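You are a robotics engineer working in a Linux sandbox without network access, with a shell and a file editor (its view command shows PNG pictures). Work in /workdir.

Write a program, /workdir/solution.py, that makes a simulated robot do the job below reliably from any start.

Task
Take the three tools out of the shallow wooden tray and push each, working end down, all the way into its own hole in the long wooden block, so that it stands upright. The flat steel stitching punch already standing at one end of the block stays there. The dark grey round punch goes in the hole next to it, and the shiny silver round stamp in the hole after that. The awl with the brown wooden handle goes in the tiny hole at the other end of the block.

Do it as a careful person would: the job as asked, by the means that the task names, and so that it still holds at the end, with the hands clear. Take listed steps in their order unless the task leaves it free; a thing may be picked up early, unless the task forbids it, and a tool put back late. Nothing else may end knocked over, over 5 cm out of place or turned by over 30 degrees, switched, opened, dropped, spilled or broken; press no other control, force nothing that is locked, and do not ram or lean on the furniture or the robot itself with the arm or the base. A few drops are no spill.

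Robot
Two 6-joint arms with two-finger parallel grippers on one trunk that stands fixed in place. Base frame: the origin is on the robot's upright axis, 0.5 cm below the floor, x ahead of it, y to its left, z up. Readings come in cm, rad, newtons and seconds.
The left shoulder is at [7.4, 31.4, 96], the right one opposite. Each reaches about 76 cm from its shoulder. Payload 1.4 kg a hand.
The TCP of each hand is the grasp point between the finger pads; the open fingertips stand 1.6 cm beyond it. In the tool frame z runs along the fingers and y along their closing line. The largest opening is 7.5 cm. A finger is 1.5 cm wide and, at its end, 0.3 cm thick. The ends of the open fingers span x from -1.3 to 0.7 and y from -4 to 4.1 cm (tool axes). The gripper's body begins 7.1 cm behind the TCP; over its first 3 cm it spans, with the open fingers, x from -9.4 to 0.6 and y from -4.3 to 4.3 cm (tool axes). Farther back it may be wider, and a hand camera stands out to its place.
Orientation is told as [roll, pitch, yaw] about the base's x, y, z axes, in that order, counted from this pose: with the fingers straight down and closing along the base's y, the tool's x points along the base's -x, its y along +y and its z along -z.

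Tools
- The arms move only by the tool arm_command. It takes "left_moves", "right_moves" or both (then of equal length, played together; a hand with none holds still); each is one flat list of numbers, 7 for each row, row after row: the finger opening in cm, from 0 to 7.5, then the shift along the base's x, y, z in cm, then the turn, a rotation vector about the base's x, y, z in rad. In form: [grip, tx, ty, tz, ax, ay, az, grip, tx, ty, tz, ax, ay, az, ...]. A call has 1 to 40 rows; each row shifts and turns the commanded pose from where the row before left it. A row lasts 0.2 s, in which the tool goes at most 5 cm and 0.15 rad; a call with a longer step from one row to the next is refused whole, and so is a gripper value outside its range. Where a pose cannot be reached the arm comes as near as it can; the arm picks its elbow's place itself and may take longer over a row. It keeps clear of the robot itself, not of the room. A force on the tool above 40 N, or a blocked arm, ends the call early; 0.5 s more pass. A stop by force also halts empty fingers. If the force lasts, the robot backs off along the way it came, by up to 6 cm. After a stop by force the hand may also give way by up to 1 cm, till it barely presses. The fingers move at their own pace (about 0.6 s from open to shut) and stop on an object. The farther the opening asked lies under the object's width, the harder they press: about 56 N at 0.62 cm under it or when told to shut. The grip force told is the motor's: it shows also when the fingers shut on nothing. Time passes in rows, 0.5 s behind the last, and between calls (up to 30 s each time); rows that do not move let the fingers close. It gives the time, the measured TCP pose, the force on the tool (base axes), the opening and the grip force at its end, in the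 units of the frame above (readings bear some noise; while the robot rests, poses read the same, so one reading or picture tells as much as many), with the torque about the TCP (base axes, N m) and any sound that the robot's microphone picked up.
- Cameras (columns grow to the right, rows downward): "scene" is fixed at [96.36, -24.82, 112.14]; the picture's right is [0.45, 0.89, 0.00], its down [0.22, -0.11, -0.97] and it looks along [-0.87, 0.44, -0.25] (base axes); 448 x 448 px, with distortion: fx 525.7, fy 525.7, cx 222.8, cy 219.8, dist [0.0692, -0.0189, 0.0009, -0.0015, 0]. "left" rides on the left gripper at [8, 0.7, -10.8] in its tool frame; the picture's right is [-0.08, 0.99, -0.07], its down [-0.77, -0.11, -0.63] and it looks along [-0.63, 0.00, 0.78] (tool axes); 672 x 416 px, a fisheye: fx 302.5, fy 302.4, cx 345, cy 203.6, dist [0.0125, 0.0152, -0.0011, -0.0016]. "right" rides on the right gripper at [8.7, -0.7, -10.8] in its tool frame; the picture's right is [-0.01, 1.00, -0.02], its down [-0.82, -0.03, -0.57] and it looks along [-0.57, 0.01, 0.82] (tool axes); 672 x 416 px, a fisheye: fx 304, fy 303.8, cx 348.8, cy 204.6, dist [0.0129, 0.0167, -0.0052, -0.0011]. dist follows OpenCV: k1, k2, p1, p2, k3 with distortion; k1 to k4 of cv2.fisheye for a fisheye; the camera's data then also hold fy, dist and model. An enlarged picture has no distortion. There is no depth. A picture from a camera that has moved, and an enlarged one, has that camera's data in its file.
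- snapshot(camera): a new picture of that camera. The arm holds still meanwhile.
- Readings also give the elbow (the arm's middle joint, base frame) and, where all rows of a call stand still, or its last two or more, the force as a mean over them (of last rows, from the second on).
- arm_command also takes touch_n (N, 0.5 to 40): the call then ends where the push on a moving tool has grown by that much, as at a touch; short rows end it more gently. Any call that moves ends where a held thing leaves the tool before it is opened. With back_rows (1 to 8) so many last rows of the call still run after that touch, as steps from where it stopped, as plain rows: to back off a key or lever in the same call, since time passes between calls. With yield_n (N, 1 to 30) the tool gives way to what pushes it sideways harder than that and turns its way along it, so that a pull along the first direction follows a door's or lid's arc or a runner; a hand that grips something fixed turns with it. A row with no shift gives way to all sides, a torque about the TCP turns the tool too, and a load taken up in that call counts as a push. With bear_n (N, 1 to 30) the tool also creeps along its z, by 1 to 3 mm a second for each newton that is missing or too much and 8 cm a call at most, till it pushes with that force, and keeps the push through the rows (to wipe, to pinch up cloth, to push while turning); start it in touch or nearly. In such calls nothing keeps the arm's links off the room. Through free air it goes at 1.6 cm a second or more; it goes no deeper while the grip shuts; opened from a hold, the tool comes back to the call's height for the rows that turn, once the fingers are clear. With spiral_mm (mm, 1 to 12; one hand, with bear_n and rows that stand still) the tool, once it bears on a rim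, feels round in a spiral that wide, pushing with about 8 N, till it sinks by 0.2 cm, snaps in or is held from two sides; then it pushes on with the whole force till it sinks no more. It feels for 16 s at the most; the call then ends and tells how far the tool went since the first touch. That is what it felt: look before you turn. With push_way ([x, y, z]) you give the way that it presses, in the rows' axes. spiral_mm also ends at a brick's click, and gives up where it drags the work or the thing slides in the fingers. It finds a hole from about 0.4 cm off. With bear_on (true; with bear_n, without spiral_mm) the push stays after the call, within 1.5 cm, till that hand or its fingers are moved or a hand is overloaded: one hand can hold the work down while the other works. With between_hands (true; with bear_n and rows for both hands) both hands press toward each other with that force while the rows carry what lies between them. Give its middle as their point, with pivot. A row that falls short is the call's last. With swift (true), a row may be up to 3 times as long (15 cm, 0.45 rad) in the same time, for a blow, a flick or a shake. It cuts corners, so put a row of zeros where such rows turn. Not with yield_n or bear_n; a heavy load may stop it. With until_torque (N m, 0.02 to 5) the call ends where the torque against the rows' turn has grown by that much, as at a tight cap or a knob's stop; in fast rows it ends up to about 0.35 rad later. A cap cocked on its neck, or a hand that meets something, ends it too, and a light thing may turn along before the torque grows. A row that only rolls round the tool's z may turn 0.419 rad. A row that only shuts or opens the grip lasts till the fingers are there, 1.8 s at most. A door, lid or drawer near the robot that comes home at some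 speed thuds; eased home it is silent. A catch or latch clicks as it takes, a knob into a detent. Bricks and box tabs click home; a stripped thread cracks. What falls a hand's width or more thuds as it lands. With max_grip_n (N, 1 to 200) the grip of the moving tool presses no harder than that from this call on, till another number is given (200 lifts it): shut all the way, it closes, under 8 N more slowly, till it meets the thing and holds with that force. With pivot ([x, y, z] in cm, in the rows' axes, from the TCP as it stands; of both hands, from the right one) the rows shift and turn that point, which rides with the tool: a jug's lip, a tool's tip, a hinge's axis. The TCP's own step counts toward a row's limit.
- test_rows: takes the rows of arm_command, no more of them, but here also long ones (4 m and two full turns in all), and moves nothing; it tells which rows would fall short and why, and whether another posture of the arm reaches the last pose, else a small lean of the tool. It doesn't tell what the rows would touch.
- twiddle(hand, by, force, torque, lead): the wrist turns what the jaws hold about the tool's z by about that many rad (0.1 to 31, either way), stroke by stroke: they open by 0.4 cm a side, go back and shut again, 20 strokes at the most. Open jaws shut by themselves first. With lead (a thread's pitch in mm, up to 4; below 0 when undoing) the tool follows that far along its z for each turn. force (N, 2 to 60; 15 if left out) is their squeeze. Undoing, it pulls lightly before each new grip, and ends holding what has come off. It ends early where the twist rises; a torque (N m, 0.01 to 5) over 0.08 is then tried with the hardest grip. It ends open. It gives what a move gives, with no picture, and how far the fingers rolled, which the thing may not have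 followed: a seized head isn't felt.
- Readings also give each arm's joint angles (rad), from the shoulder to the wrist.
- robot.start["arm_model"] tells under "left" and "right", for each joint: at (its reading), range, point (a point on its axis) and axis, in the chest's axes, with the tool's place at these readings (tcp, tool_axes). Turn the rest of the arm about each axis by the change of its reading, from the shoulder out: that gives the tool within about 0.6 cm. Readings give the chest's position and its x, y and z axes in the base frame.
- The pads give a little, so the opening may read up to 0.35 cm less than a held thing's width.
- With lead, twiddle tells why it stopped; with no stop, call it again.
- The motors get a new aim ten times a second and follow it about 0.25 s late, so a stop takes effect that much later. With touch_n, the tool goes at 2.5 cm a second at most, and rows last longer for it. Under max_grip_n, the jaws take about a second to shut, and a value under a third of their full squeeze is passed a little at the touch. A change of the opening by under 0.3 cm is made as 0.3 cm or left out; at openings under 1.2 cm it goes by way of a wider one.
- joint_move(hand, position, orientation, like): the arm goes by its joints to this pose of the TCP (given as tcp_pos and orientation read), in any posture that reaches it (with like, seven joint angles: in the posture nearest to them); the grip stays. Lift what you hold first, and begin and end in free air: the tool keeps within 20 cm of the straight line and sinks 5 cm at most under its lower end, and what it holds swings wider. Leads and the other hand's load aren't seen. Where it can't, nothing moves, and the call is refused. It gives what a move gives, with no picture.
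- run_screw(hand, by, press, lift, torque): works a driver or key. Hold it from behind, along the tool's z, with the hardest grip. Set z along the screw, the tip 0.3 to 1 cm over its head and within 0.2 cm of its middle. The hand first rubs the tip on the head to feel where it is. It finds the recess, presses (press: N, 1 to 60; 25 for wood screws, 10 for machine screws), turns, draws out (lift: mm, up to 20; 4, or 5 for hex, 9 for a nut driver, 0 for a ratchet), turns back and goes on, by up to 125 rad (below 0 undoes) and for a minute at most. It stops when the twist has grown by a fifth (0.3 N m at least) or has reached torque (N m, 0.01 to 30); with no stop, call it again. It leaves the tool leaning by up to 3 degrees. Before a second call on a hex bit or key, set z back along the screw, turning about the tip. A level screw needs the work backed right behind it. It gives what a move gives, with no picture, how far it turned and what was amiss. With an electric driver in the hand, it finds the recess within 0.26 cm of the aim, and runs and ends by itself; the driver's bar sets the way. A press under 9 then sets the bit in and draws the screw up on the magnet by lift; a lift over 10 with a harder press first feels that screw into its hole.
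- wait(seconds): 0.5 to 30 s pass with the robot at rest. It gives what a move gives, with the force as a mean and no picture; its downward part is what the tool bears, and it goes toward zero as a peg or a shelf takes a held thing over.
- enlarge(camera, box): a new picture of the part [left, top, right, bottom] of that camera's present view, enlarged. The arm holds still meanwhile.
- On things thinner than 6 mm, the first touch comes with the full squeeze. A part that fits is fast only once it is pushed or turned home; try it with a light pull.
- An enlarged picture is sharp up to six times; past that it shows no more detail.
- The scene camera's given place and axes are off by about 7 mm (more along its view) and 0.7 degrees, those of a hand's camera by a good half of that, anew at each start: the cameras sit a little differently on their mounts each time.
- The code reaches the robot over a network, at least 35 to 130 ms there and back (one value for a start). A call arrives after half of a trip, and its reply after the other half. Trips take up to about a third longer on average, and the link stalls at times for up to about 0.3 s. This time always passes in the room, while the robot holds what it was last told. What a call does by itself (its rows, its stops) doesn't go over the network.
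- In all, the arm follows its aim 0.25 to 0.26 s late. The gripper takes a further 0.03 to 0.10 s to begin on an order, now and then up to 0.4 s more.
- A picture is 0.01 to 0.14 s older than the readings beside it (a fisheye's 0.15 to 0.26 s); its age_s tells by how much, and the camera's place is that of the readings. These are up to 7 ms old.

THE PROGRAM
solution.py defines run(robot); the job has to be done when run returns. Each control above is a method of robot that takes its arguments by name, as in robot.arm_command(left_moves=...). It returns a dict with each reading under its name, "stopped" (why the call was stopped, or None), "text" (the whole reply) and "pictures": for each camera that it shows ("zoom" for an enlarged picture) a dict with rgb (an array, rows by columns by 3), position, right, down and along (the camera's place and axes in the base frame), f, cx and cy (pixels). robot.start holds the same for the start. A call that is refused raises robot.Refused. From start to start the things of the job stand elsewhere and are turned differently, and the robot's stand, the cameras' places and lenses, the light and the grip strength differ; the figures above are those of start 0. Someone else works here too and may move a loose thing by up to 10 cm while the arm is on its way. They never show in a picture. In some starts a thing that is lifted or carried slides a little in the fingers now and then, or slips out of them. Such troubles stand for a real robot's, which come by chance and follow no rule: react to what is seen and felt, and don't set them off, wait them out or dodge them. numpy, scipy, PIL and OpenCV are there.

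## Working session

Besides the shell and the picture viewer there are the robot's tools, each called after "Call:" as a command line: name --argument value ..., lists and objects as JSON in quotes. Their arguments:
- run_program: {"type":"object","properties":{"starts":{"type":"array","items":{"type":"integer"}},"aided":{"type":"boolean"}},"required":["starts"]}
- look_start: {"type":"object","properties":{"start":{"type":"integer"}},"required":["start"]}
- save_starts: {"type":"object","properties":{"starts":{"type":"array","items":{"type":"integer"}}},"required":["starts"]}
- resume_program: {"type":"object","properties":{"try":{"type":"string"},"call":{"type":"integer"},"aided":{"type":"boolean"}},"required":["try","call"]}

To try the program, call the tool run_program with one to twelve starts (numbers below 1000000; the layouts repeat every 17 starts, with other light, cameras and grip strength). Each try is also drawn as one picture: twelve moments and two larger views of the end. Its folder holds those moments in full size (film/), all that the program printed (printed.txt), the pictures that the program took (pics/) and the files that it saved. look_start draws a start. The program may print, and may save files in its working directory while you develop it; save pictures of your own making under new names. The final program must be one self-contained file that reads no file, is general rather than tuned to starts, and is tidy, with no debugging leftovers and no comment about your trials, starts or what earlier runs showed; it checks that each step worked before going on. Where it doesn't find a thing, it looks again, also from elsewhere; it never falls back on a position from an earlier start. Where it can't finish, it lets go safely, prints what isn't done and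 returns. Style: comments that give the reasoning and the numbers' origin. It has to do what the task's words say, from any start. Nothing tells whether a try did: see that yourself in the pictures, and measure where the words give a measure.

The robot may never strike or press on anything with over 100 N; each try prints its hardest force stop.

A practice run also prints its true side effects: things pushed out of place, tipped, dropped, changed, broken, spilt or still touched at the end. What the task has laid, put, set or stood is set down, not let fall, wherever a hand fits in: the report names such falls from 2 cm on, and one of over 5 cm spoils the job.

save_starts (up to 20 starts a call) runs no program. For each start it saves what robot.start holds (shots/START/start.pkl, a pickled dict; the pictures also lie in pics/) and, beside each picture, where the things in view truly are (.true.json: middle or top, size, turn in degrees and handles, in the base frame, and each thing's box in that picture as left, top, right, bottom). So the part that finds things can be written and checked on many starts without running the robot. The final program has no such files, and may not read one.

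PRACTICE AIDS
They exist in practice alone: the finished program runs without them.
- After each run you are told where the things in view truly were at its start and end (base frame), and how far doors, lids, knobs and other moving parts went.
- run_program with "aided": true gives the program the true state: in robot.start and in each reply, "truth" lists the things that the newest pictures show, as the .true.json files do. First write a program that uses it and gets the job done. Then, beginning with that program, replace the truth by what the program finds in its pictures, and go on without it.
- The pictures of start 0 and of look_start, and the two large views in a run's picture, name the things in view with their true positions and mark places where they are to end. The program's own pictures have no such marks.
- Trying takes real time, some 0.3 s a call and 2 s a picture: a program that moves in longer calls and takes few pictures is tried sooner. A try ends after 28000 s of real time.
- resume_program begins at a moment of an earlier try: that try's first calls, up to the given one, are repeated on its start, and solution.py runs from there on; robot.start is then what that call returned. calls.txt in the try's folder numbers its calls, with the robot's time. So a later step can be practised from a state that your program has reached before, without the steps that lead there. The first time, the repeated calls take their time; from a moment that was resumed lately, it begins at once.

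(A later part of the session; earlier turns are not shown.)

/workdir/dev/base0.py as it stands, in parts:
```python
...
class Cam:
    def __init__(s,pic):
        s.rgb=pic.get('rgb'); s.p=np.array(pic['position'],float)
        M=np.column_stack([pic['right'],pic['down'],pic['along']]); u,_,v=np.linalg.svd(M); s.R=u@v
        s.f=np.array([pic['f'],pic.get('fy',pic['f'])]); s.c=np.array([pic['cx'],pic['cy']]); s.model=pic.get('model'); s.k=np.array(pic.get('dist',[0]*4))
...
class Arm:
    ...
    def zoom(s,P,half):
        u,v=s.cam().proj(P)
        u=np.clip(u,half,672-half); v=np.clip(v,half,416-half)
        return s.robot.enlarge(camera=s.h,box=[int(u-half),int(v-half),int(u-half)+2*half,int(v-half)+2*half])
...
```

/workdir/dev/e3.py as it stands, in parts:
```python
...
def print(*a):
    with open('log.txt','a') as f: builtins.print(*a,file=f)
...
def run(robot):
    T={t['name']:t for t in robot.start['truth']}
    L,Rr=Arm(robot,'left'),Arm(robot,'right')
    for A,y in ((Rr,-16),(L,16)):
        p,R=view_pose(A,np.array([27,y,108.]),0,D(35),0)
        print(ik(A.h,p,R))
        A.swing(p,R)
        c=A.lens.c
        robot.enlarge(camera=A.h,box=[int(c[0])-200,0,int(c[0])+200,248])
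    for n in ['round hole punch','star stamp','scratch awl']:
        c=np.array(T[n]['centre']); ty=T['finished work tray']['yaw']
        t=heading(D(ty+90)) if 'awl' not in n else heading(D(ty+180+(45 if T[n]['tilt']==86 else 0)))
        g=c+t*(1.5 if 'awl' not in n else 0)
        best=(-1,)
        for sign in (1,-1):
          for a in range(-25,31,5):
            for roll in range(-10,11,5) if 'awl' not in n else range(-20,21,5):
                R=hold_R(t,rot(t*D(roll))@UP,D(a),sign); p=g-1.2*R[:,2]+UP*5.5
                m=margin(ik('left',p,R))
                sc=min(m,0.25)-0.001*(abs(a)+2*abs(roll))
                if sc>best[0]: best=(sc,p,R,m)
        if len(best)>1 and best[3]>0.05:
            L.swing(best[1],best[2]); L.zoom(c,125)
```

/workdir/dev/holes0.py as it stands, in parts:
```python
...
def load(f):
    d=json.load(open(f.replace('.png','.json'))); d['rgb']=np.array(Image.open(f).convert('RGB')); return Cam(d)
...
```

View /workdir/dev/m.png

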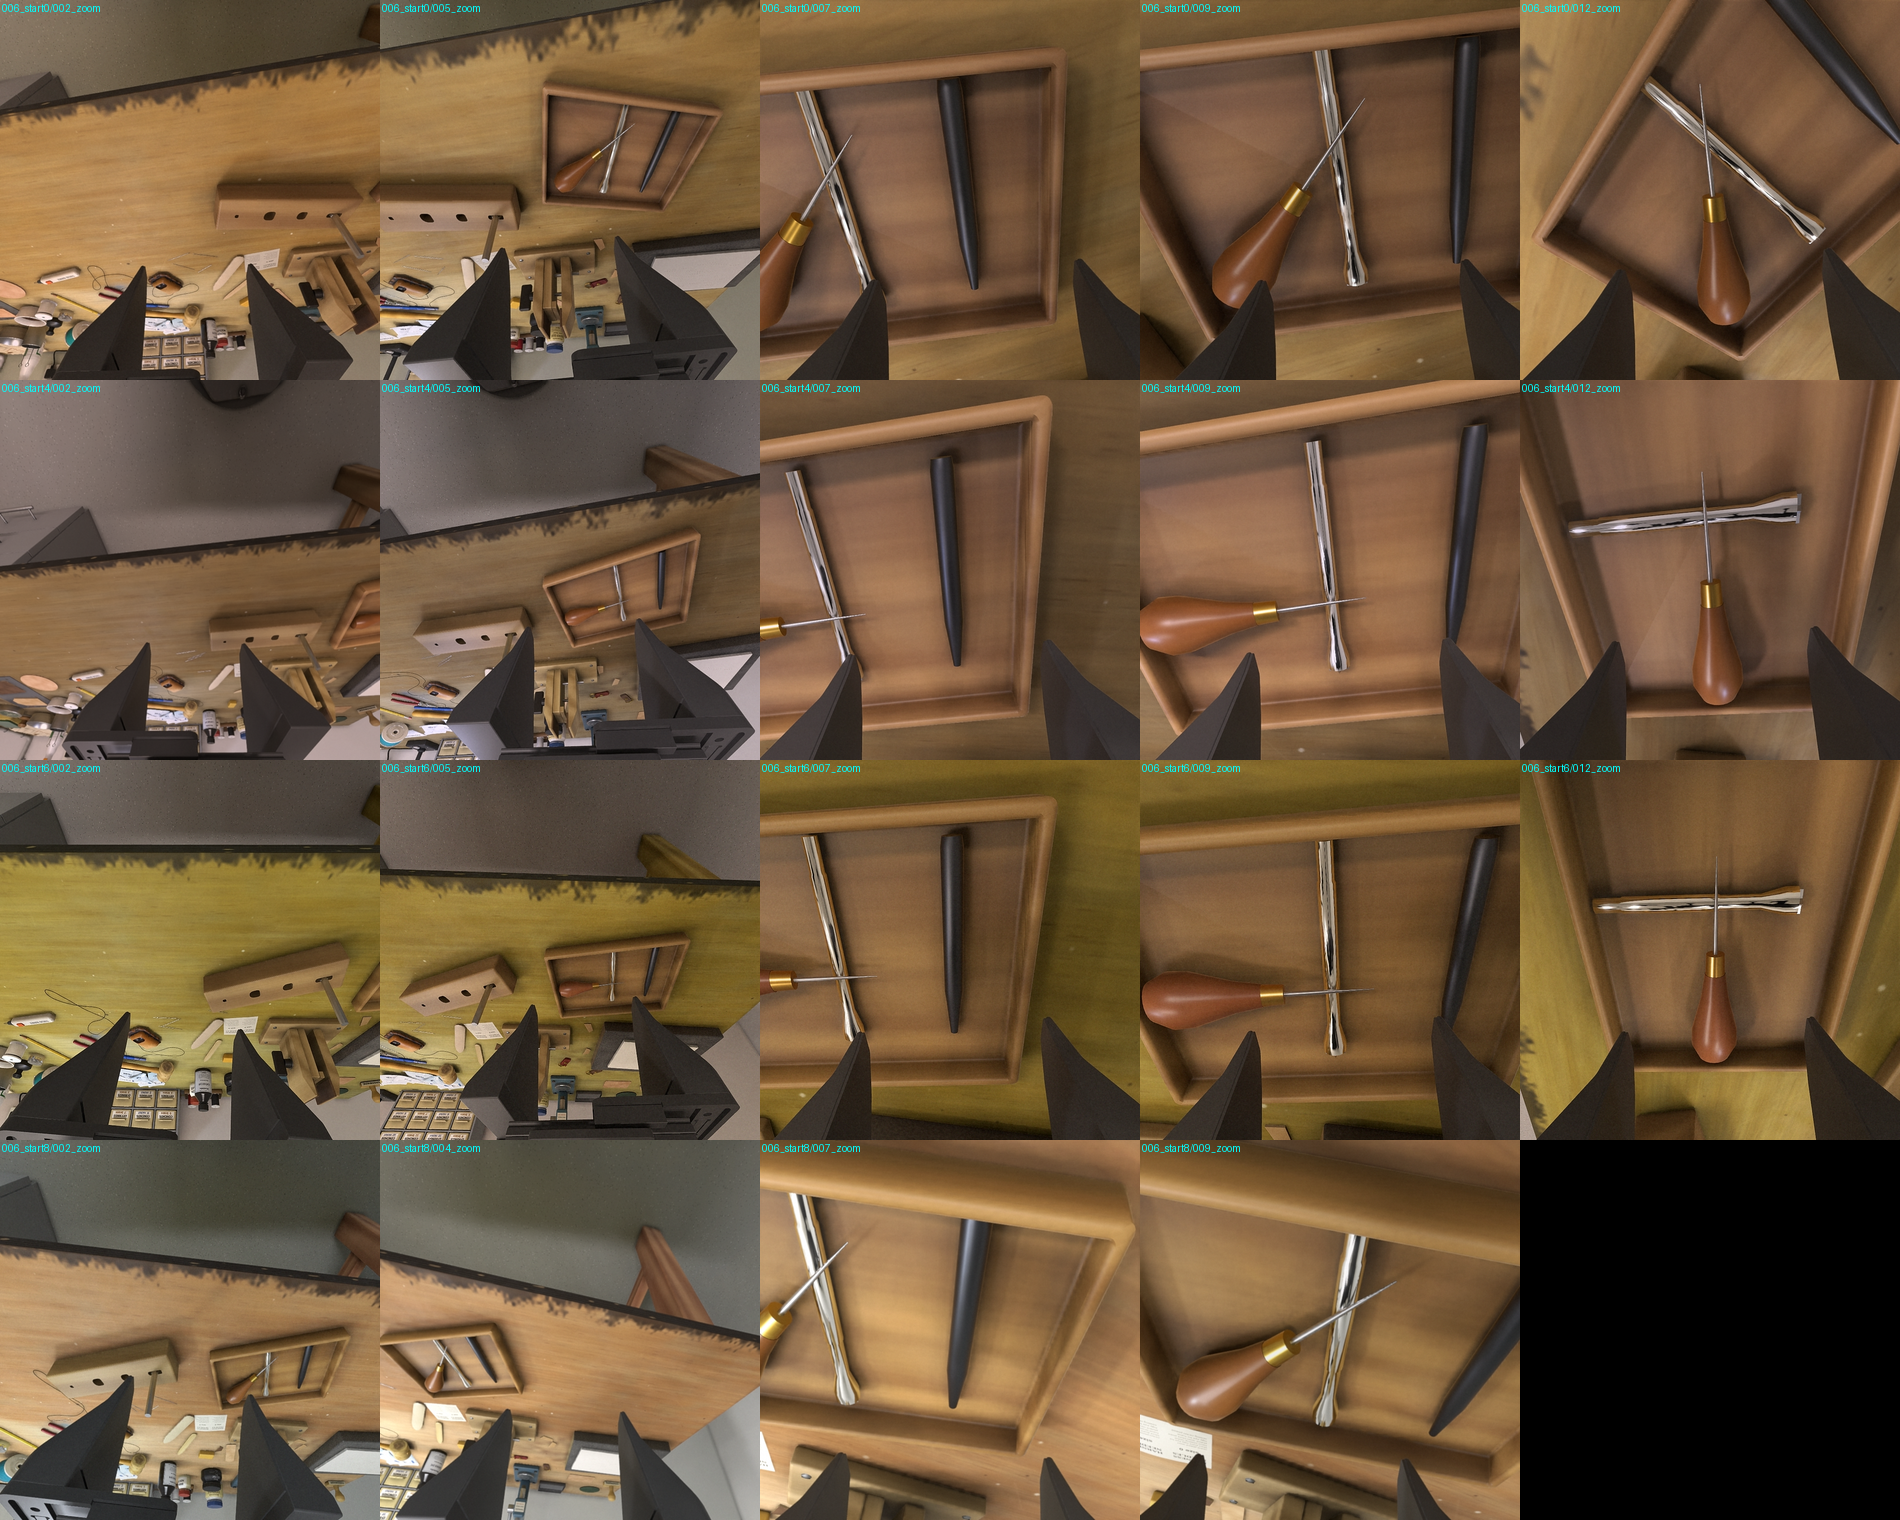

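```bash
mkdir -p /workdir/src && cd /workdir && cat > src/a_head.py <<'E'
"""Stand the awl, the stamp and the round punch in their holes of the tool block.

The wrists cannot turn a lying tool upright in one grasp, and one arm seldom
reaches both tray and block. So one hand lifts a tool near its middle, the other
takes it over at its rear end and lowers it into its hole, and the first watches
from the side. The arms' readings are off by up to a centimetre and some degrees
while the holes leave 2 mm of play, so every fine move is made from what a hand's
own camera sees: known outlines are fitted to the edges in enlarged pictures.

Lengths are in cm, angles in rad. A pose is a pair (place, matrix of axes).
"""
import itertools

import cv2
import numpy as np
from scipy.spatial import cKDTree
from scipy.spatial.transform import Rotation

DEG = np.pi / 180
UP = np.array([0.0, 0.0, 1.0])


# ------------------------------------------------------------------ geometry

def unit(v):
    v = np.asarray(v, float)
    return v / (np.linalg.norm(v, axis=-1, keepdims=True) + 1e-12)


def rot(vector):
    return Rotation.from_rotvec(vector).as_matrix()


def rotvec(matrix):
    return Rotation.from_matrix(matrix).as_rotvec()


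def heading(angle):
    return np.array([np.cos(angle), np.sin(angle), 0.0])


def azimuth(v):
    return np.arctan2(v[1], v[0])


def across(v, axis):
    """The part of v at right angles to the unit vector axis."""
    return v - (v @ axis) * axis


def turn_between(a, b):
    """Rotation vector of the shortest turn from direction a to direction b."""
    normal = np.cross(a, b)
    return unit(normal) * np.arctan2(np.linalg.norm(normal), a @ b)


def frame(x, z):
    """Axes with this x, and z as near to the given one as it can be."""
    x = unit(x)
    z = unit(across(z, x))
    return np.column_stack([x, np.cross(z, x), z])


def compose(a, b):
    return a[0] + a[1] @ b[0], a[1] @ b[1]


def inverse(a):
    return -a[1].T @ a[0], a[1].T


def placed(pose, points):
    return pose[0] + np.asarray(points, float) @ pose[1].T


E
cat > src/b_things.py <<'E'
# -------------------------------------------------------------------- shapes
# All shapes were measured in enlarged pictures. An outline is a list of points
# with their tangents, in the thing's own frame, as seen from the place `eye`.

class Tool:
    """A round tool. Its frame has the origin at the working end, x to the rear."""

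    signed = False      # it may be lighter or darker than what lies behind it

    def __init__(self, name, hole, profile, rims, front_grip, rear_grip):
        self.name, self.hole = name, hole
        self.stations, self.radii = np.array(profile, float).T
        self.length = self.stations[-1]
        self.rims = rims
        self.front_grip, self.rear_grip = front_grip, rear_grip

    def radius(self, station):
        return np.interp(station, self.stations, self.radii)

    def outline(self, eye, step, part=None):
        first, last = part or (0.0, self.length)
        s = np.arange(first + step / 2, last, step)
        r = self.radius(s)
        slope = (self.radius(s + 1e-3) - self.radius(s - 1e-3)) / 2e-3
        away = max(np.hypot(eye[1], eye[2]), 1e-6)
        axis = np.array([1.0, 0, 0])
        near = np.array([0, eye[1], eye[2]]) / away
        side = np.cross(axis, near)
        # On the outline the surface's normal is at right angles to the line of sight.
        cos = (r + slope * (eye[0] - s)) / away
        seen = np.abs(cos) < 0.9
        s, r, slope, cos = (a[seen, None] for a in (s, r, slope, cos))
        points, tangents = [], []
        for sign in (-1, 1):
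            out = cos * near + sign * np.sqrt(1 - cos ** 2) * side
            points.append(s * axis + r * out)
            tangents.append(axis + slope * out)
        # Of a rim, the far half is outline where its face shows, else the near half.
        for station, radius, faces in self.rims:
            if first <= station <= last:
                half = -near if (eye[0] - station) * faces > 0 else near
                a = np.linspace(-1, 1, max(3, int(2.5 * radius / step)))[:, None]
                points.append(station * axis + radius * (np.cos(a) * half + np.sin(a) * side))
                tangents.append(np.cos(a) * side - np.sin(a) * half)
        return np.vstack(points), np.vstack(tangents)


# Profiles are (distance from the working end, radius); rims add the way they face.
AWL = Tool("awl", 0,
           [(0, .03), (4.35, .09), (4.36, .48), (5.4, .48), (5.41, .54), (6.8, .8), (9.1, 1.36),
            (9.9, 1.42), (10.4, 1.3), (11.1, .98), (11.5, .7)],
           [(0, .03, -1), (4.36, .48, -1), (4.36, .48, 1), (11.5, .7, 1)], 5.3, 9.4)
STAMP = Tool("round stamp", 1,
             [(0, .5), (.15, .5), (.16, .6), (.9, .6), (2.1, .35), (9, .36), (9.1, .33), (10.5, .33)],
             [(.16, .6, -1), (10.5, .33, 1)], 3.8, 8.4)
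PUNCH = Tool("round punch", 2,
             [(0, .21), (2.7, .5), (9.6, .5), (10, .45)],
             [(0, .21, -1), (10, .45, 1)], 3.8, 8.2)
TOOLS = (AWL, STAMP, PUNCH)


class Block:
    """The openings in the block's top. Its frame has the origin in the middle of
    that face, x toward the stitching punch and z up."""

    signed = True       # an opening is always darker than the wood around it
    SIZE = np.array([20.0, 5.5, 4.0])
    DEPTH = 3.2
    # Place along x, length, width, corner radii at the -x and the +x side.
    HOLES = [(-7.2, .55, .55, .23, .13), (-2.4, 1.55, 1.55, .66, .38),
             (2.4, 1.35, 1.35, .58, .33), (7.2, 1.95, 1.25, .55, .33)]

    def hole(self, pose, index):
        return placed(pose, [self.HOLES[index][0], 0, 0])

    def outline(self, eye, step, part=None):
        points, tangents = [], []
        for index in part or range(len(self.HOLES)):
            x, length, width, *radii = self.HOLES[index]
            a = np.linspace(0, 2 * np.pi, 96, endpoint=False) + 0.01
            out = np.column_stack([np.cos(a), np.sin(a)])
            r = np.where(out[:, :1] < 0, *radii)
            ring = np.sign(out) * (np.array([length, width]) / 2 - r) + r * out
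            ring = np.vstack([ring, ring[:1]])
            way = np.r_[0, np.cumsum(np.linalg.norm(np.diff(ring, axis=0), axis=1))]
            at = np.linspace(0, way[-1], max(10, int(way[-1] / step)), endpoint=False)
            here, ahead = (np.column_stack([x + np.interp(w, way, ring[:, 0]),
                                            np.interp(w, way, ring[:, 1]), 0 * w])
                           for w in (at, at + 0.01))
            points.append(here)
            tangents.append(unit(ahead - here))
        return np.vstack(points), np.vstack(tangents)


BLOCK = Block()


E
cat > src/c_vision.py <<'E'
# -------------------------------------------------------------------- vision

class View:
    """An enlarged picture (so without distortion) with its camera and its edges."""

    def __init__(self, picture, shift=0.0):
        self.rgb = np.asarray(picture["rgb"], np.float32)
        self.eye = np.asarray(picture["position"], float) + shift
        self.axes = frame(picture["right"], np.asarray(picture["along"], float))
        self.f = picture["f"]
        self.centre = np.array([picture["cx"], picture["cy"]])
        self.size = np.array(self.rgb.shape[1::-1])
        self._find_edges()

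    def _find_edges(self):
        """Colour edges to a fraction of a pixel. Their weight levels off at a few
        times the picture's own grain: the outline of the mirror-like stamp against
        wood is faint, and has to count as much as the highlights inside it."""
        smooth = cv2.GaussianBlur(self.rgb, (0, 0), 0.8)
        gx, gy = (cv2.Scharr(smooth, cv2.CV_32F, *d) / 32 for d in ((1, 0), (0, 1)))
        xx, yy, xy = (gx * gx).sum(2), (gy * gy).sum(2), (gx * gy).sum(2)
        size = np.sqrt((xx + yy + np.hypot(xx - yy, 2 * xy)) / 2)
        angle = np.arctan2(*(cv2.GaussianBlur(a, (0, 0), 0.8) for a in (2 * xy, xx - yy))) / 2
        nx, ny = np.cos(angle), np.sin(angle)
        v, u = np.indices(size.shape, np.float32)
        before, after = (cv2.remap(size, u + k * nx, v + k * ny, cv2.INTER_LINEAR) for k in (-1, 1))
        grain = max(np.percentile(size, 35), 0.5)
        # Sharpening leaves a faint echo beside each strong edge; drop those.
        strongest = cv2.dilate(size, np.ones((5, 5), np.uint8))
        ridge = (size >= before) & (size > after) & (size > 2.5 * grain) & (size > 0.2 * strongest)
        size, before, after = size[ridge], before[ridge], after[ridge]
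        normal = np.column_stack([nx[ridge], ny[ridge]])
        offset = (after - before) / (2 * (2 * size - before - after))
        lighter = gx[ridge].sum(1) * normal[:, 0] + gy[ridge].sum(1) * normal[:, 1]
        self.edges = np.column_stack([u[ridge], v[ridge]]) + normal * offset[:, None]
        self.normals = np.where(lighter[:, None] < 0, -normal, normal)   # dark to light
        self.weights = size ** 2 / (size ** 2 + (4 * grain) ** 2)
        self.tree = cKDTree(self.edges)

    def pixels(self, points):
        local = (np.asarray(points, float) - self.eye) @ self.axes
        return self.centre + self.f * local[..., :2] / np.maximum(local[..., 2:], 0.1)

    def on_plane(self, pixels, plane):
        """Where these pixels' rays meet the xy plane of the pose `plane`, in its frame."""
        rays = np.column_stack([(pixels - self.centre) / self.f, np.ones(len(pixels))])
        rays = rays @ self.axes.T @ plane[1]
        eye = placed(inverse(plane), self.eye)
        far = -eye[2] / np.where(np.abs(rays[:, 2:]) < 1e-6, 1e-6, rays[:, 2:])
        return eye[:2] + rays[:, :2] * np.where(far > 0, far, 1e4)

    def inside(self, pixels):
        return np.all((pixels > 2) & (pixels < self.size - 3), axis=-1)

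    def colours(self, points):
        u, v = np.clip(self.pixels(points).round(), 0, self.size - 1).astype(int).T
        return self.rgb[v, u]

    def drawn(self, pose, points, tangents):
        """An outline's pixels and its normals in the picture."""
        pixels = self.pixels(placed(pose, points))
        way = unit(self.pixels(placed(pose, points + 0.01 * tangents)) - pixels)
        return pixels, np.column_stack([-way[:, 1], way[:, 0]])

    def outline(self, shape, pose, step, part):
        return shape.outline(placed(inverse(pose), self.eye), step, part)

    def pull(self, pixels, normals, blur, signed):
        """For each outline point: how far along its normal the best edge near it
        lies (pixels), and how well that edge backs it (0 to 1)."""
        far, near = self.tree.query(pixels, k=10, distance_upper_bound=2.5 * blur + 1)
        found = np.isfinite(far)
        near = np.where(found, near, 0)
        offset = np.einsum("nki,ni->nk", self.edges[near] - pixels[:, None], normals)
        agree = np.einsum("nki,ni->nk", self.normals[near], normals)
        agree = np.clip(((agree if signed else np.abs(agree)) - 0.85) / 0.12, 0, 1)
        backing = found * agree * self.weights[near] * np.exp(-0.5 * (offset / blur) ** 2)
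        best = np.arange(len(pixels)), backing.argmax(1)
        return offset[best], backing[best]

    def support(self, shape, pose, part=None):
        """The share of an outline that has an edge within about a pixel."""
        drawn = self.drawn(pose, *self.outline(shape, pose, 0.08, part))
        return float(self.pull(*drawn, 1.2, shape.signed)[1].mean())


class Chart:
    """A view's edges, cast on a plane and sorted by direction, so that an outline
    can be tried at all shifts within `reach` of the plane's origin at once."""

    WAYS = 24

    def __init__(self, view, plane, reach, margin, cell, signed):
        self.view, self.plane, self.cell = view, plane, cell
        self.ways = self.WAYS if signed else self.WAYS // 2
        self.reach = np.ceil(np.broadcast_to(reach, 2) / cell).astype(int)
        self.margin = int(margin / cell)
        size = 2 * (self.reach + self.margin) + 1
        places, ways = self._cast(view.edges, view.normals)
        cells = (places / cell).round().astype(int) + size // 2
        on = np.all((cells >= 0) & (cells < size), axis=1)
        cells, ways, weights = cells[on], ways[on], view.weights[on]
        maps = np.zeros((self.ways, *size), np.float32)
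        for step in (-1, 0, 1):
            way = ways.round() + step
            share = weights * np.clip(1.7 - np.abs(way - ways), 0, 1)
            np.maximum.at(maps, (way.astype(int) % self.ways, *cells.T), share)
        spread = np.ones((3, 3), np.uint8)
        for layer in maps:
            wide = cv2.dilate(layer, spread)
            layer[:] = np.maximum(np.maximum(layer, 0.9 * wide), 0.5 * cv2.dilate(wide, spread))
            layer -= 0.5 * cv2.blur(layer, (21, 21))    # clutter backs any outline a little
        self.windows = np.lib.stride_tricks.sliding_window_view(
            (100 * maps).astype(np.int8), 2 * self.reach + 1, axis=(1, 2))

    def _cast(self, pixels, normals):
        places = self.view.on_plane(pixels, self.plane)
        way = self.view.on_plane(pixels + normals[:, ::-1] * [0.5, -0.5], self.plane) - places
        return places, np.arctan2(way[:, 1], way[:, 0]) * self.WAYS / (2 * np.pi)

    def scores(self, shape, pose, part=None, scale=1.0):
        """How well the shape's outline is backed at each shift from this pose."""
        outline = self.view.outline(shape, pose, 3 * self.cell, part)
        places, ways = self._cast(*self.view.drawn(pose, *outline))
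        cells = np.clip((scale * places / self.cell).round().astype(int) + self.margin, 0, 2 * self.margin)
        hits = self.windows[ways.round().astype(int) % self.ways, cells[:, 0], cells[:, 1]]
        return hits.sum(0, dtype=np.int16).astype(np.float32) / (100 * len(hits))

    def peak(self, scores):
        """The best score and its shift in the base frame."""
        at = np.unravel_index(scores.argmax(), scores.shape)
        return float(scores[at]), self.plane[1][:, :2] @ ((np.array(at) - self.reach) * self.cell)


def fit(shape, pose, sights, slack=1.0, tilt=0.1, blurs=(3, 2, 2, 1.5, 1.5, 1, 1, 1)):
    """Draw a pose onto the edges of one or more views (Gauss-Newton).

    A sight is (view, link, part): link leads from the pose's frame to the view's.
    slack (cm) and tilt (rad) tell how far off the pose may be; they decide what the
    pictures leave open. Outline points count as good to a pixel: single ones are
    better, but their errors are not independent."""
    prior = np.diag(1 / np.repeat([slack, tilt], 3) ** 2)
    moved, pivot = np.zeros(6), None
    for blur in blurs:
        matrix, vector = prior.copy(), -prior @ moved
        for view, link, part in sights:
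            seen = compose(link, pose)
            points, tangents = view.outline(shape, seen, 0.08, part)
            pivot = points.mean(0) if pivot is None else pivot
            pixels, normals = view.drawn(seen, points, tangents)
            offset, backing = view.pull(pixels, normals, blur, shape.signed)
            # Pixels along the normal for each cm that a point moves, in the shape's axes.
            slope = np.column_stack([((view.pixels(placed(seen, points + 0.01 * e)) - pixels) * normals).sum(1)
                                     for e in np.eye(3)]) / 0.01
            rows = np.hstack([slope, np.cross(points - pivot, slope)])
            matrix += rows.T @ (rows * backing[:, None])
            vector += rows.T @ (offset * backing)
        step = np.linalg.solve(matrix, vector)
        moved += step
        turn = rot(step[3:])
        pose = compose(pose, (pivot + step[:3] - turn @ pivot, turn))
    return pose


SAME = (np.zeros(3), np.eye(3))


def looks_like(view, tool, pose):
    """Tell the tools from wooden things and from each other by colour. Against the
    wood beside it, steel has far more blue for its red, whatever the light."""
    s = np.linspace(6, 9.5, 15) if tool is AWL else np.linspace(1, 7.5, 25)
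    side = unit(np.cross(pose[1][:, 0], pose[0] - view.eye))
    middle = pose[0] + s[:, None] * pose[1][:, 0]
    width = tool.radius(s)[:, None] * side
    own = view.colours(np.vstack([middle + k * width for k in (-.6, -.3, 0, .3, .6)])) + 5
    beside = view.colours(np.vstack([middle + k * (width + 0.7 * side) for k in (-1, 1)])) + 5
    blue = np.median(own[:, 2] / own[:, 0]) / np.median(beside[:, 2] / beside[:, 0])
    green = np.median(own[:, 1] / own[:, 0])
    light = np.percentile(own[:, 0], 70) / np.median(beside[:, 0])
    return blue, green, light


def find_lying(view, tool, middle, reach, cell):
    """The best pose of a tool lying level within `reach` of this place of its middle."""
    chart = Chart(view, (middle, np.eye(3)), reach, 7.5, cell, False)
    found = []
    for angle in np.linspace(0, 2 * np.pi, int(14 / cell), endpoint=False):    # a cell and a bit at the ends
        pose = middle - tool.length / 2 * heading(angle), frame(heading(angle), UP)
        score, shift = chart.peak(chart.scores(tool, pose))
        found.append((score, (pose[0] + shift, pose[1])))
    scores = np.array([score for score, _ in found])
    peaks = np.flatnonzero((scores >= np.roll(scores, 1)) & (scores >= np.roll(scores, -1)))
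    fits = [fit(tool, found[i][1], [(view, SAME, None)], blurs=(4, 3, 3, 2, 2, 1.5, 1.5, 1, 1))
            for i in sorted(peaks, key=lambda i: -scores[i])[:4] if scores[i] > 0.25]
    return sorted([(view.support(tool, pose), pose) for pose in fits], key=lambda f: -f[0])


def find_block(view, middle, reach, angles):
    """The block's pose and its support, sought within `reach` of this middle.

    Each opening is sought by itself; then the four are put together in a row, with
    some give, since the plane's height and tilt are only roughly known."""
    cell = max(0.04, np.max(reach) / 350)
    chart = Chart(view, (middle, np.eye(3)), np.asarray(reach) + 8.0, 1.5, cell, True)
    places = np.array([hole[0] for hole in Block.HOLES])
    give = np.ones((2 * int(0.22 / cell) + 1,) * 2, np.uint8)
    best = (-np.inf,)
    for group in np.array_split(angles, int(np.ptp(angles) / (30 * DEG)) + 1):
        axes = frame(heading(group.mean()), UP)
        maps = [chart.scores(BLOCK, (middle - x * axes[:, 0], axes), [i]) for i, x in enumerate(places)]
        loose = [cv2.dilate(m, give)[::2, ::2] for m in maps]
        for angle, scale in itertools.product(group, np.arange(0.88, 1.13, 0.03)):
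            steps = (scale * places[:, None] * heading(angle)[:2] / (2 * cell)).round().astype(int)
            total = sum(np.roll(m, -step, (0, 1)) for m, step in zip(loose, steps))
            at = np.unravel_index(total.argmax(), total.shape)
            if total[at] > best[0]:
                best = total[at], 2 * (steps + at), maps
    spots, trust = [], []
    for at, scores in zip(*best[1:]):
        near = np.zeros_like(scores)
        near[tuple(slice(max(k - len(give) // 2 - 1, 0), max(k + len(give) // 2 + 2, 0)) for k in at)] = 1
        score, shift = chart.peak(near * scores)
        spots.append(middle + shift)
        trust.append(max(score - 0.2, 1e-3))
    way, centre = np.polyfit(places, np.array(spots), 1, w=trust)
    # A row that seems too long is nearer than the plane.
    scale = np.clip(np.linalg.norm(way), 0.85, 1.15)
    pose = view.eye + (centre - view.eye) / scale, frame(heading(azimuth(way)), UP)
    pose = fit(BLOCK, pose, [(view, SAME, None)], blurs=(4, 3, 2, 1.5, 1, 1, 0.7, 0.7))
    return view.support(BLOCK, pose), pose


E
cat > dev/lib.py <<'E'
import json,glob,sys,time,pickle,os
from PIL import Image
exec(''.join(open(f).read() for f in sorted(glob.glob('/workdir/src/[a-y]_*.py'))))
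def pic(f):
    d=json.load(open(f.replace('.png','.json'))); d['rgb']=np.array(Image.open(f).convert('RGB')); return d
def truth(s):
    th={}
    for c in ['scene','left','right']:
        for t in json.load(open(f'/workdir/shots/{s%17}/pics/000_{c}.true.json'))['things']: th.setdefault(t['name'],t)
    return th
TN={'awl':'scratch awl','round stamp':'star stamp','round punch':'round hole punch'}
def overlay(view,items,crop=True,size=400,edges=False):
    D=[view.drawn(pose,*view.outline(sh,pose,0.12,part))+(sh,) for sh,pose,part in items]
    if crop:
        P=np.vstack([d[0] for d in D]); c=(P.min(0)+P.max(0))/2; w=min((P.max(0)-P.min(0)).max()/2+15,400)
    else: c=view.size/2; w=336
    k=size/(2*w); M=np.array([[k,0,size/2-k*c[0]],[0,k,size/2-k*c[1]]])
    im=cv2.warpAffine(view.rgb.astype(np.uint8),M,(size,size),flags=cv2.INTER_CUBIC)
    if edges:
        for p,wt in zip(view.edges*k+M[:,2],view.weights):
            if 0<=p[0]<size-1 and 0<=p[1]<size-1: im[int(p[1]+.5),int(p[0]+.5)]=(0,255*wt,255)
    for px,n,sh in D:
        b=view.pull(px,n,1.2,sh.signed)[1]
        for p,bb in zip(px*k+M[:,2],b): cv2.circle(im,tuple(np.clip(p*8,-1e5,1e5).round().astype(int)),6,(0,255,0) if bb>0.4 else (255,0,255),-1,cv2.LINE_AA,3)
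    return im
def label(im,t): cv2.putText(im,t,(3,13),0,0.42,(0,255,255),1,cv2.LINE_AA); return im
def sheet(ims,cols,out='/workdir/dev/m.png'):
    ims=list(ims)
    while len(ims)%cols: ims.append(ims[0]*0)
    Image.fromarray(np.vstack([np.hstack(ims[i:i+cols]) for i in range(0,len(ims),cols)])).save(out)
np.set_printoptions(suppress=True,precision=2,linewidth=200)
E
cat > dev/t1.py <<'E'
exec(open('/workdir/dev/lib.py').read())
ims=[]
for s in [0,3,4,6,7,8,12,13]:
    T=truth(s); fs=sorted(glob.glob(f'runs/006_start{s}/pics/*zoom.png'))
    for f,tool in zip(fs[2:],(PUNCH,STAMP,AWL)):
        t0=time.time(); v=View(pic(f)); t1=time.time(); c=np.array(T[TN[tool.name]]['centre'])
        r=find_lying(v,tool,c,6,0.08)
        sc,p=r[0]
        print(s,tool.name,[round(x[0],2) for x in r],placed(p,[tool.length/2,0,0])-c,p[1][:,0],np.array(looks_like(v,tool,p)),round(t1-t0,2),round(time.time()-t1,2))
        if s in (0,4,6,8): ims.append(label(overlay(v,[(tool,p,None)]),f'{s} {sc:.2f}'))
sheet(ims,4)
E
python3 dev/t1.py
```

```text
0 round punch [0.83, 0.67, 0.36, 0.33] [-0.04 -0.01 -0.17] [-0.99  0.1  -0.07] [1.79 0.95 0.56] 0.12 0.17
0 round stamp [0.82, 0.71, 0.67, 0.66] [-0.22 -0.14 -0.3 ] [-0.98  0.1  -0.19] [1.66 0.93 1.57] 0.08 0.2
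0 awl [0.74, 0.44, 0.42, 0.32] [-0.19  0.    1.46] [ 0.61 -0.78 -0.11] [0.57 0.61 1.1 ] 0.08 0.18
3 round punch [0.87, 0.64, 0.43, 0.43] [-0.15  0.29  0.16] [-0.93  0.34  0.1 ] [1.75 0.97 0.48] 0.08 0.15
3 round stamp [0.76, 0.73, 0.49, 0.44] [-0.73  0.38  0.87] [-0.94  0.34  0.11] [1.56 0.94 1.29] 0.08 0.16
3 awl [0.67, 0.4, 0.35, 0.33] [ 0.12  0.42 -0.3 ] [ 0.03 -0.99  0.14] [0.74 0.57 1.27] 0.08 0.18
4 round punch [0.93, 0.54, 0.51, 0.49] [ 0.37  0.45 -0.74] [-0.95 -0.31 -0.06] [1.92 0.94 0.51] 0.08 0.16
4 round stamp [0.83, 0.73, 0.68, 0.67] [ 0.41 -0.06 -1.13] [-0.92 -0.3  -0.23] [1.78 0.93 1.26] 0.08 0.16
4 awl [0.75, 0.5, 0.47, 0.43] [ 0.48 -0.46 -0.14] [ 0.31 -0.95  0.06] [0.64 0.61 1.24] 0.08 0.18
6 round punch [0.8, 0.65, 0.61, 0.41] [ 0.28  0.49 -0.33] [-0.99 -0.13 -0.11] [1.98 0.93 0.55] 0.08 0.15
6 round stamp [0.81, 0.71, 0.51, 0.49] [ 0.85  0.17 -0.6 ] [-0.98 -0.13 -0.18] [1.78 0.9  1.53] 0.09 0.18
6 awl [0.7, 0.52, 0.5, 0.48] [ 0.66 -0.95 -0.07] [ 0.11 -0.99  0.05] [0.72 0.59 1.24] 0.09 0.17
7 round punch [0.93, 0.65, 0.64, 0.52] [ 0.73 -0.67 -0.73] [-0.99  0.07 -0.1 ] [1.86 0.93 0.56] 0.07 0.15
7 round stamp [0.88, 0.74, 0.64, 0.51] [ 0.45 -1.07 -0.88] [-0.97  0.07 -0.22] [1.7  0.91 1.37] 0.07 0.15
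7 awl [0.8, 0.55, 0.46, 0.39] [-0.14 -1.71  0.97] [-0.11 -0.99 -0.08] [0.61 0.58 1.21] 0.07 0.18
8 round punch [0.83, 0.55, 0.54, 0.5] [ 0.36  0.54 -0.1 ] [-0.99 -0.14  0.01] [1.99 1.   0.4 ] 0.08 0.15
8 round stamp [0.65, 0.64, 0.47, 0.41] [0.95 0.61 0.11] [-0.99 -0.15  0.02] [1.84 0.96 1.24] 0.07 0.15
12 round punch [0.9, 0.64, 0.55, 0.53] [-0.42  0.42 -0.48] [-0.96 -0.29 -0.01] [1.99 1.02 0.45] 0.07 0.14
12 round stamp [0.8, 0.66, 0.59, 0.5] [-0.35  0.2  -0.55] [-0.96 -0.28 -0.06] [1.88 0.99 1.15] 0.08 0.16
12 awl [0.71, 0.44, 0.41, 0.38] [-0.33  0.59  1.08] [ 0.87 -0.48 -0.1 ] [0.66 0.65 1.3 ] 0.08 0.18
13 round punch [0.89, 0.69, 0.6, 0.52] [-0.52 -0.5   0.02] [-0.96 -0.29 -0.01] [1.91 0.87 0.52] 0.07 0.15
13 round stamp [0.83, 0.59, 0.59, 0.58] [-0.54 -0.74 -0.26] [-0.96 -0.28 -0.09] [1.77 0.86 1.36] 0.08 0.16
13 awl [0.78, 0.5, 0.48, 0.46] [-0.55  0.18  0.13] [ 0.27 -0.96  0.04] [0.69 0.58 1.11] 0.08 0.19
```

View /workdir/dev/m.png

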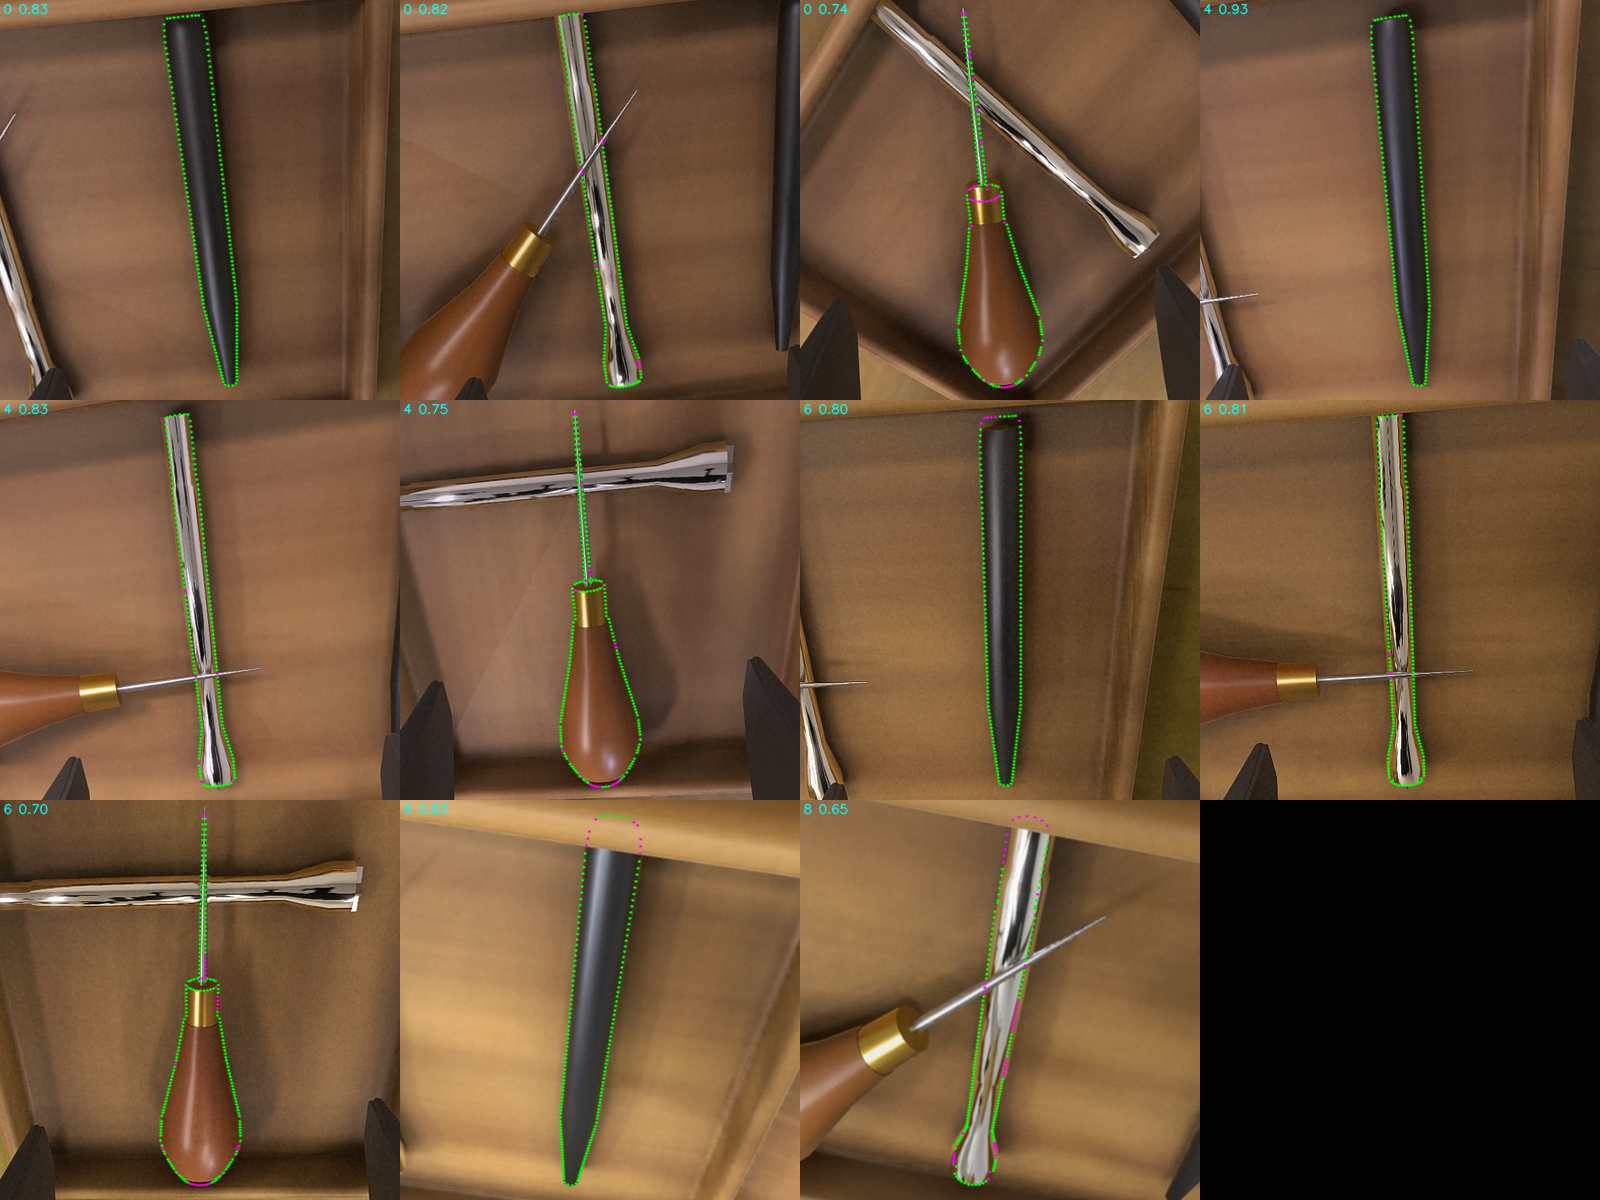

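```bash
cd /workdir && cat > dev/t2.py <<'E'
exec(open('/workdir/dev/lib.py').read())
ims=[]
for s in [0,3,4,6,7,8,12,13]:
    T=truth(s); fs=sorted(glob.glob(f'runs/006_start{s}/pics/*zoom.png'))
    c=np.array(T['tool block']['centre'])+[0,0,2]
    for f,y in zip(fs[:2],(-16,16)):
        v=View(pic(f)); t1=time.time()
        sc,p=find_block(v,np.array([50,y,84.]),np.array([18,26]),np.arange(0,360,2.5)*DEG)
        print(s,y,round(sc,2),p[0]-c,rotvec(p[1]@rot(-UP*DEG*(T['tool block']['yaw']+180)))/DEG,round(time.time()-t1,2),[round(v.support(BLOCK,p,[i]),2) for i in range(4)])
for n in ['009','011','018','021']:
    T=truth(2); c=np.array(T['tool block']['centre'])+[0,0,2]
    v=View(pic(f'runs/003_start2/pics/{n}_zoom.png')); t1=time.time()
    sc,p=find_block(v,c,3,np.arange(65,86,2)*DEG)
    print(n,round(sc,2),p[0]-c,rotvec(p[1]@rot(-UP*DEG*75))/DEG,round(time.time()-t1,2),[round(v.support(BLOCK,p,[i]),2) for i in range(4)])
    ims+=[overlay(v,[(BLOCK,p,[i])],size=200) for i in range(4)]
sheet(ims,8)
# finger strips
R0=np.diag([-1.,1,-1]); rows=[]
for s,k,h in [(6,2,'left'),(4,2,'left'),(7,2,'left'),(7,0,'right')]:
    d=pickle.load(open(f'shots/{s}/start.pkl','rb')); P=d['pictures'][h]
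    hand=(np.array(d[h+'_tcp_pos']),Rotation.from_euler('xyz',d[h+'_orientation']).as_matrix()@R0)
    mount=compose(inverse(hand),(P['position'],frame(P['right'],P['along'])))
    print(mount[0])
E
python3 dev/t2.py; cat runs/006_start6/log.txt
```

```text
0 -16 0.85 [ 0.28 -0.86 -0.83] [-1.12  3.21  0.23] 1.05 [0.95, 0.98, 0.96, 0.59]
0 16 0.85 [-0.56 -0.64  1.07] [-1.88  4.04 -0.82] 0.94 [0.95, 0.98, 0.97, 0.6]
3 -16 0.9 [-1.22 -2.36 -0.12] [-2.97  7.12 -6.65] 1.09 [0.95, 0.98, 0.97, 0.77]
3 16 0.4 [-10.67  21.09   0.89] [  -1.91   -1.08 -124.88] 0.95 [0.0, 0.52, 0.36, 0.44]
4 -16 0.91 [ 0.91 -0.34 -0.19] [-0.35  6.52  0.61] 1.03 [0.91, 0.98, 0.98, 0.78]
4 16 0.89 [1.85 0.   0.66] [-1.68  2.64  1.63] 0.94 [0.92, 0.98, 0.97, 0.72]
6 -16 0.87 [-0.33 -0.09 -0.17] [ 0.31  5.77 -0.65] 0.86 [0.97, 0.99, 0.97, 0.66]
6 16 0.84 [ 0.14 -0.56  0.14] [-0.57  1.25 -3.21] 0.88 [0.89, 0.98, 0.97, 0.58]
7 -16 0.82 [-0.91 -1.15 -0.04] [-0.97  4.31  2.66] 0.96 [0.99, 0.99, 0.99, 0.46]
7 16 0.3 [-8.6  25.2  -1.41] [   7.96   10.86 -178.03] 0.9 [0.46, 0.23, 0.31, 0.32]
8 -16 0.77 [0.1  0.54 0.05] [-0.37  4.94 -0.14] 0.87 [0.91, 0.98, 0.63, 0.64]
8 16 0.35 [-11.86  50.6    1.34] [  5.18   0.96 -16.13] 0.97 [0.58, 0.25, 0.18, 0.51]
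12 -16 0.69 [0.47 1.3  0.86] [-1.67  5.06  1.63] 0.91 [0.94, 0.97, 0.0, 0.89]
12 16 0.84 [-0.59 -0.23  0.66] [-4.01  6.21 -0.3 ] 0.96 [0.9, 0.93, 0.93, 0.67]
13 -16 0.74 [1.66 0.6  1.61] [ 3.21  2.19 -1.52] 0.92 [0.93, 0.97, 0.97, 0.29]
13 16 0.86 [-1.22 -0.19 -0.61] [ 0.19  7.27 -1.42] 0.91 [0.93, 0.98, 0.97, 0.62]
009 0.74 [-0.34  0.19  0.83] [ 0.78 -1.77 -0.76] 0.1 [0.99, 0.99, 0.98, 0.22]
011 0.76 [-0.32 -0.09  0.8 ] [ 0.36 -0.96 -1.03] 0.1 [0.99, 0.99, 0.99, 0.29]
018 0.72 [-0.77  0.04 -0.25] [ 0.99  0.7  -1.09] 0.1 [0.97, 0.98, 0.97, 0.18]
021 0.7 [-0.04 -0.34 -0.4 ] [ 0.13  0.2  -1.59] 0.09 [0.99, 0.99, 0.98, 0.1]
[  8.44   0.34 -10.71]
[  7.82   0.12 -10.37]
[  7.85   1.03 -10.4 ]
[  8.51  -1.01 -10.94]
[ 0.395464    0.13940834  1.57191236  1.09062195 -0.14216319  0.55574282]
  right t=1.8 to [ 38.6  -16.45 100.6 ] err [ 0.01  0.11 -0.21] [ 0.   0.9 -0.1] F [1.3 1.  0.5] gap 7.49
[-0.38816415  0.23078434  1.49008811  1.21475362  0.10980951 -0.48560209]
  left t=5.3 to [37.66 16.82 99.53] err [-0.27 -0.01  0.16] [-0.1  0.2 -0.1] F [-3.4  2.8 -2.4] gap 7.49
  left t=7.7 to [47.68 29.86 88.4 ] err [0.14 0.01 0.21] [ 0.5 -0.4  0.3] F [-10.9  -0.3  -1.4] gap 7.49
  left t=8.8 to [48.57 23.74 88.4 ] err [-0.18  0.38 -1.01] [-0.4  1.3 -0.4] F [10.5 -1.3  1. ] gap 7.49
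  left t=13.1 to [48.8 20.1 89.1] err [ 0.28 -0.16  1.02] [-1.1 -0.5  0.8] F [-0.1  0.9 -0.4] gap 7.49
```

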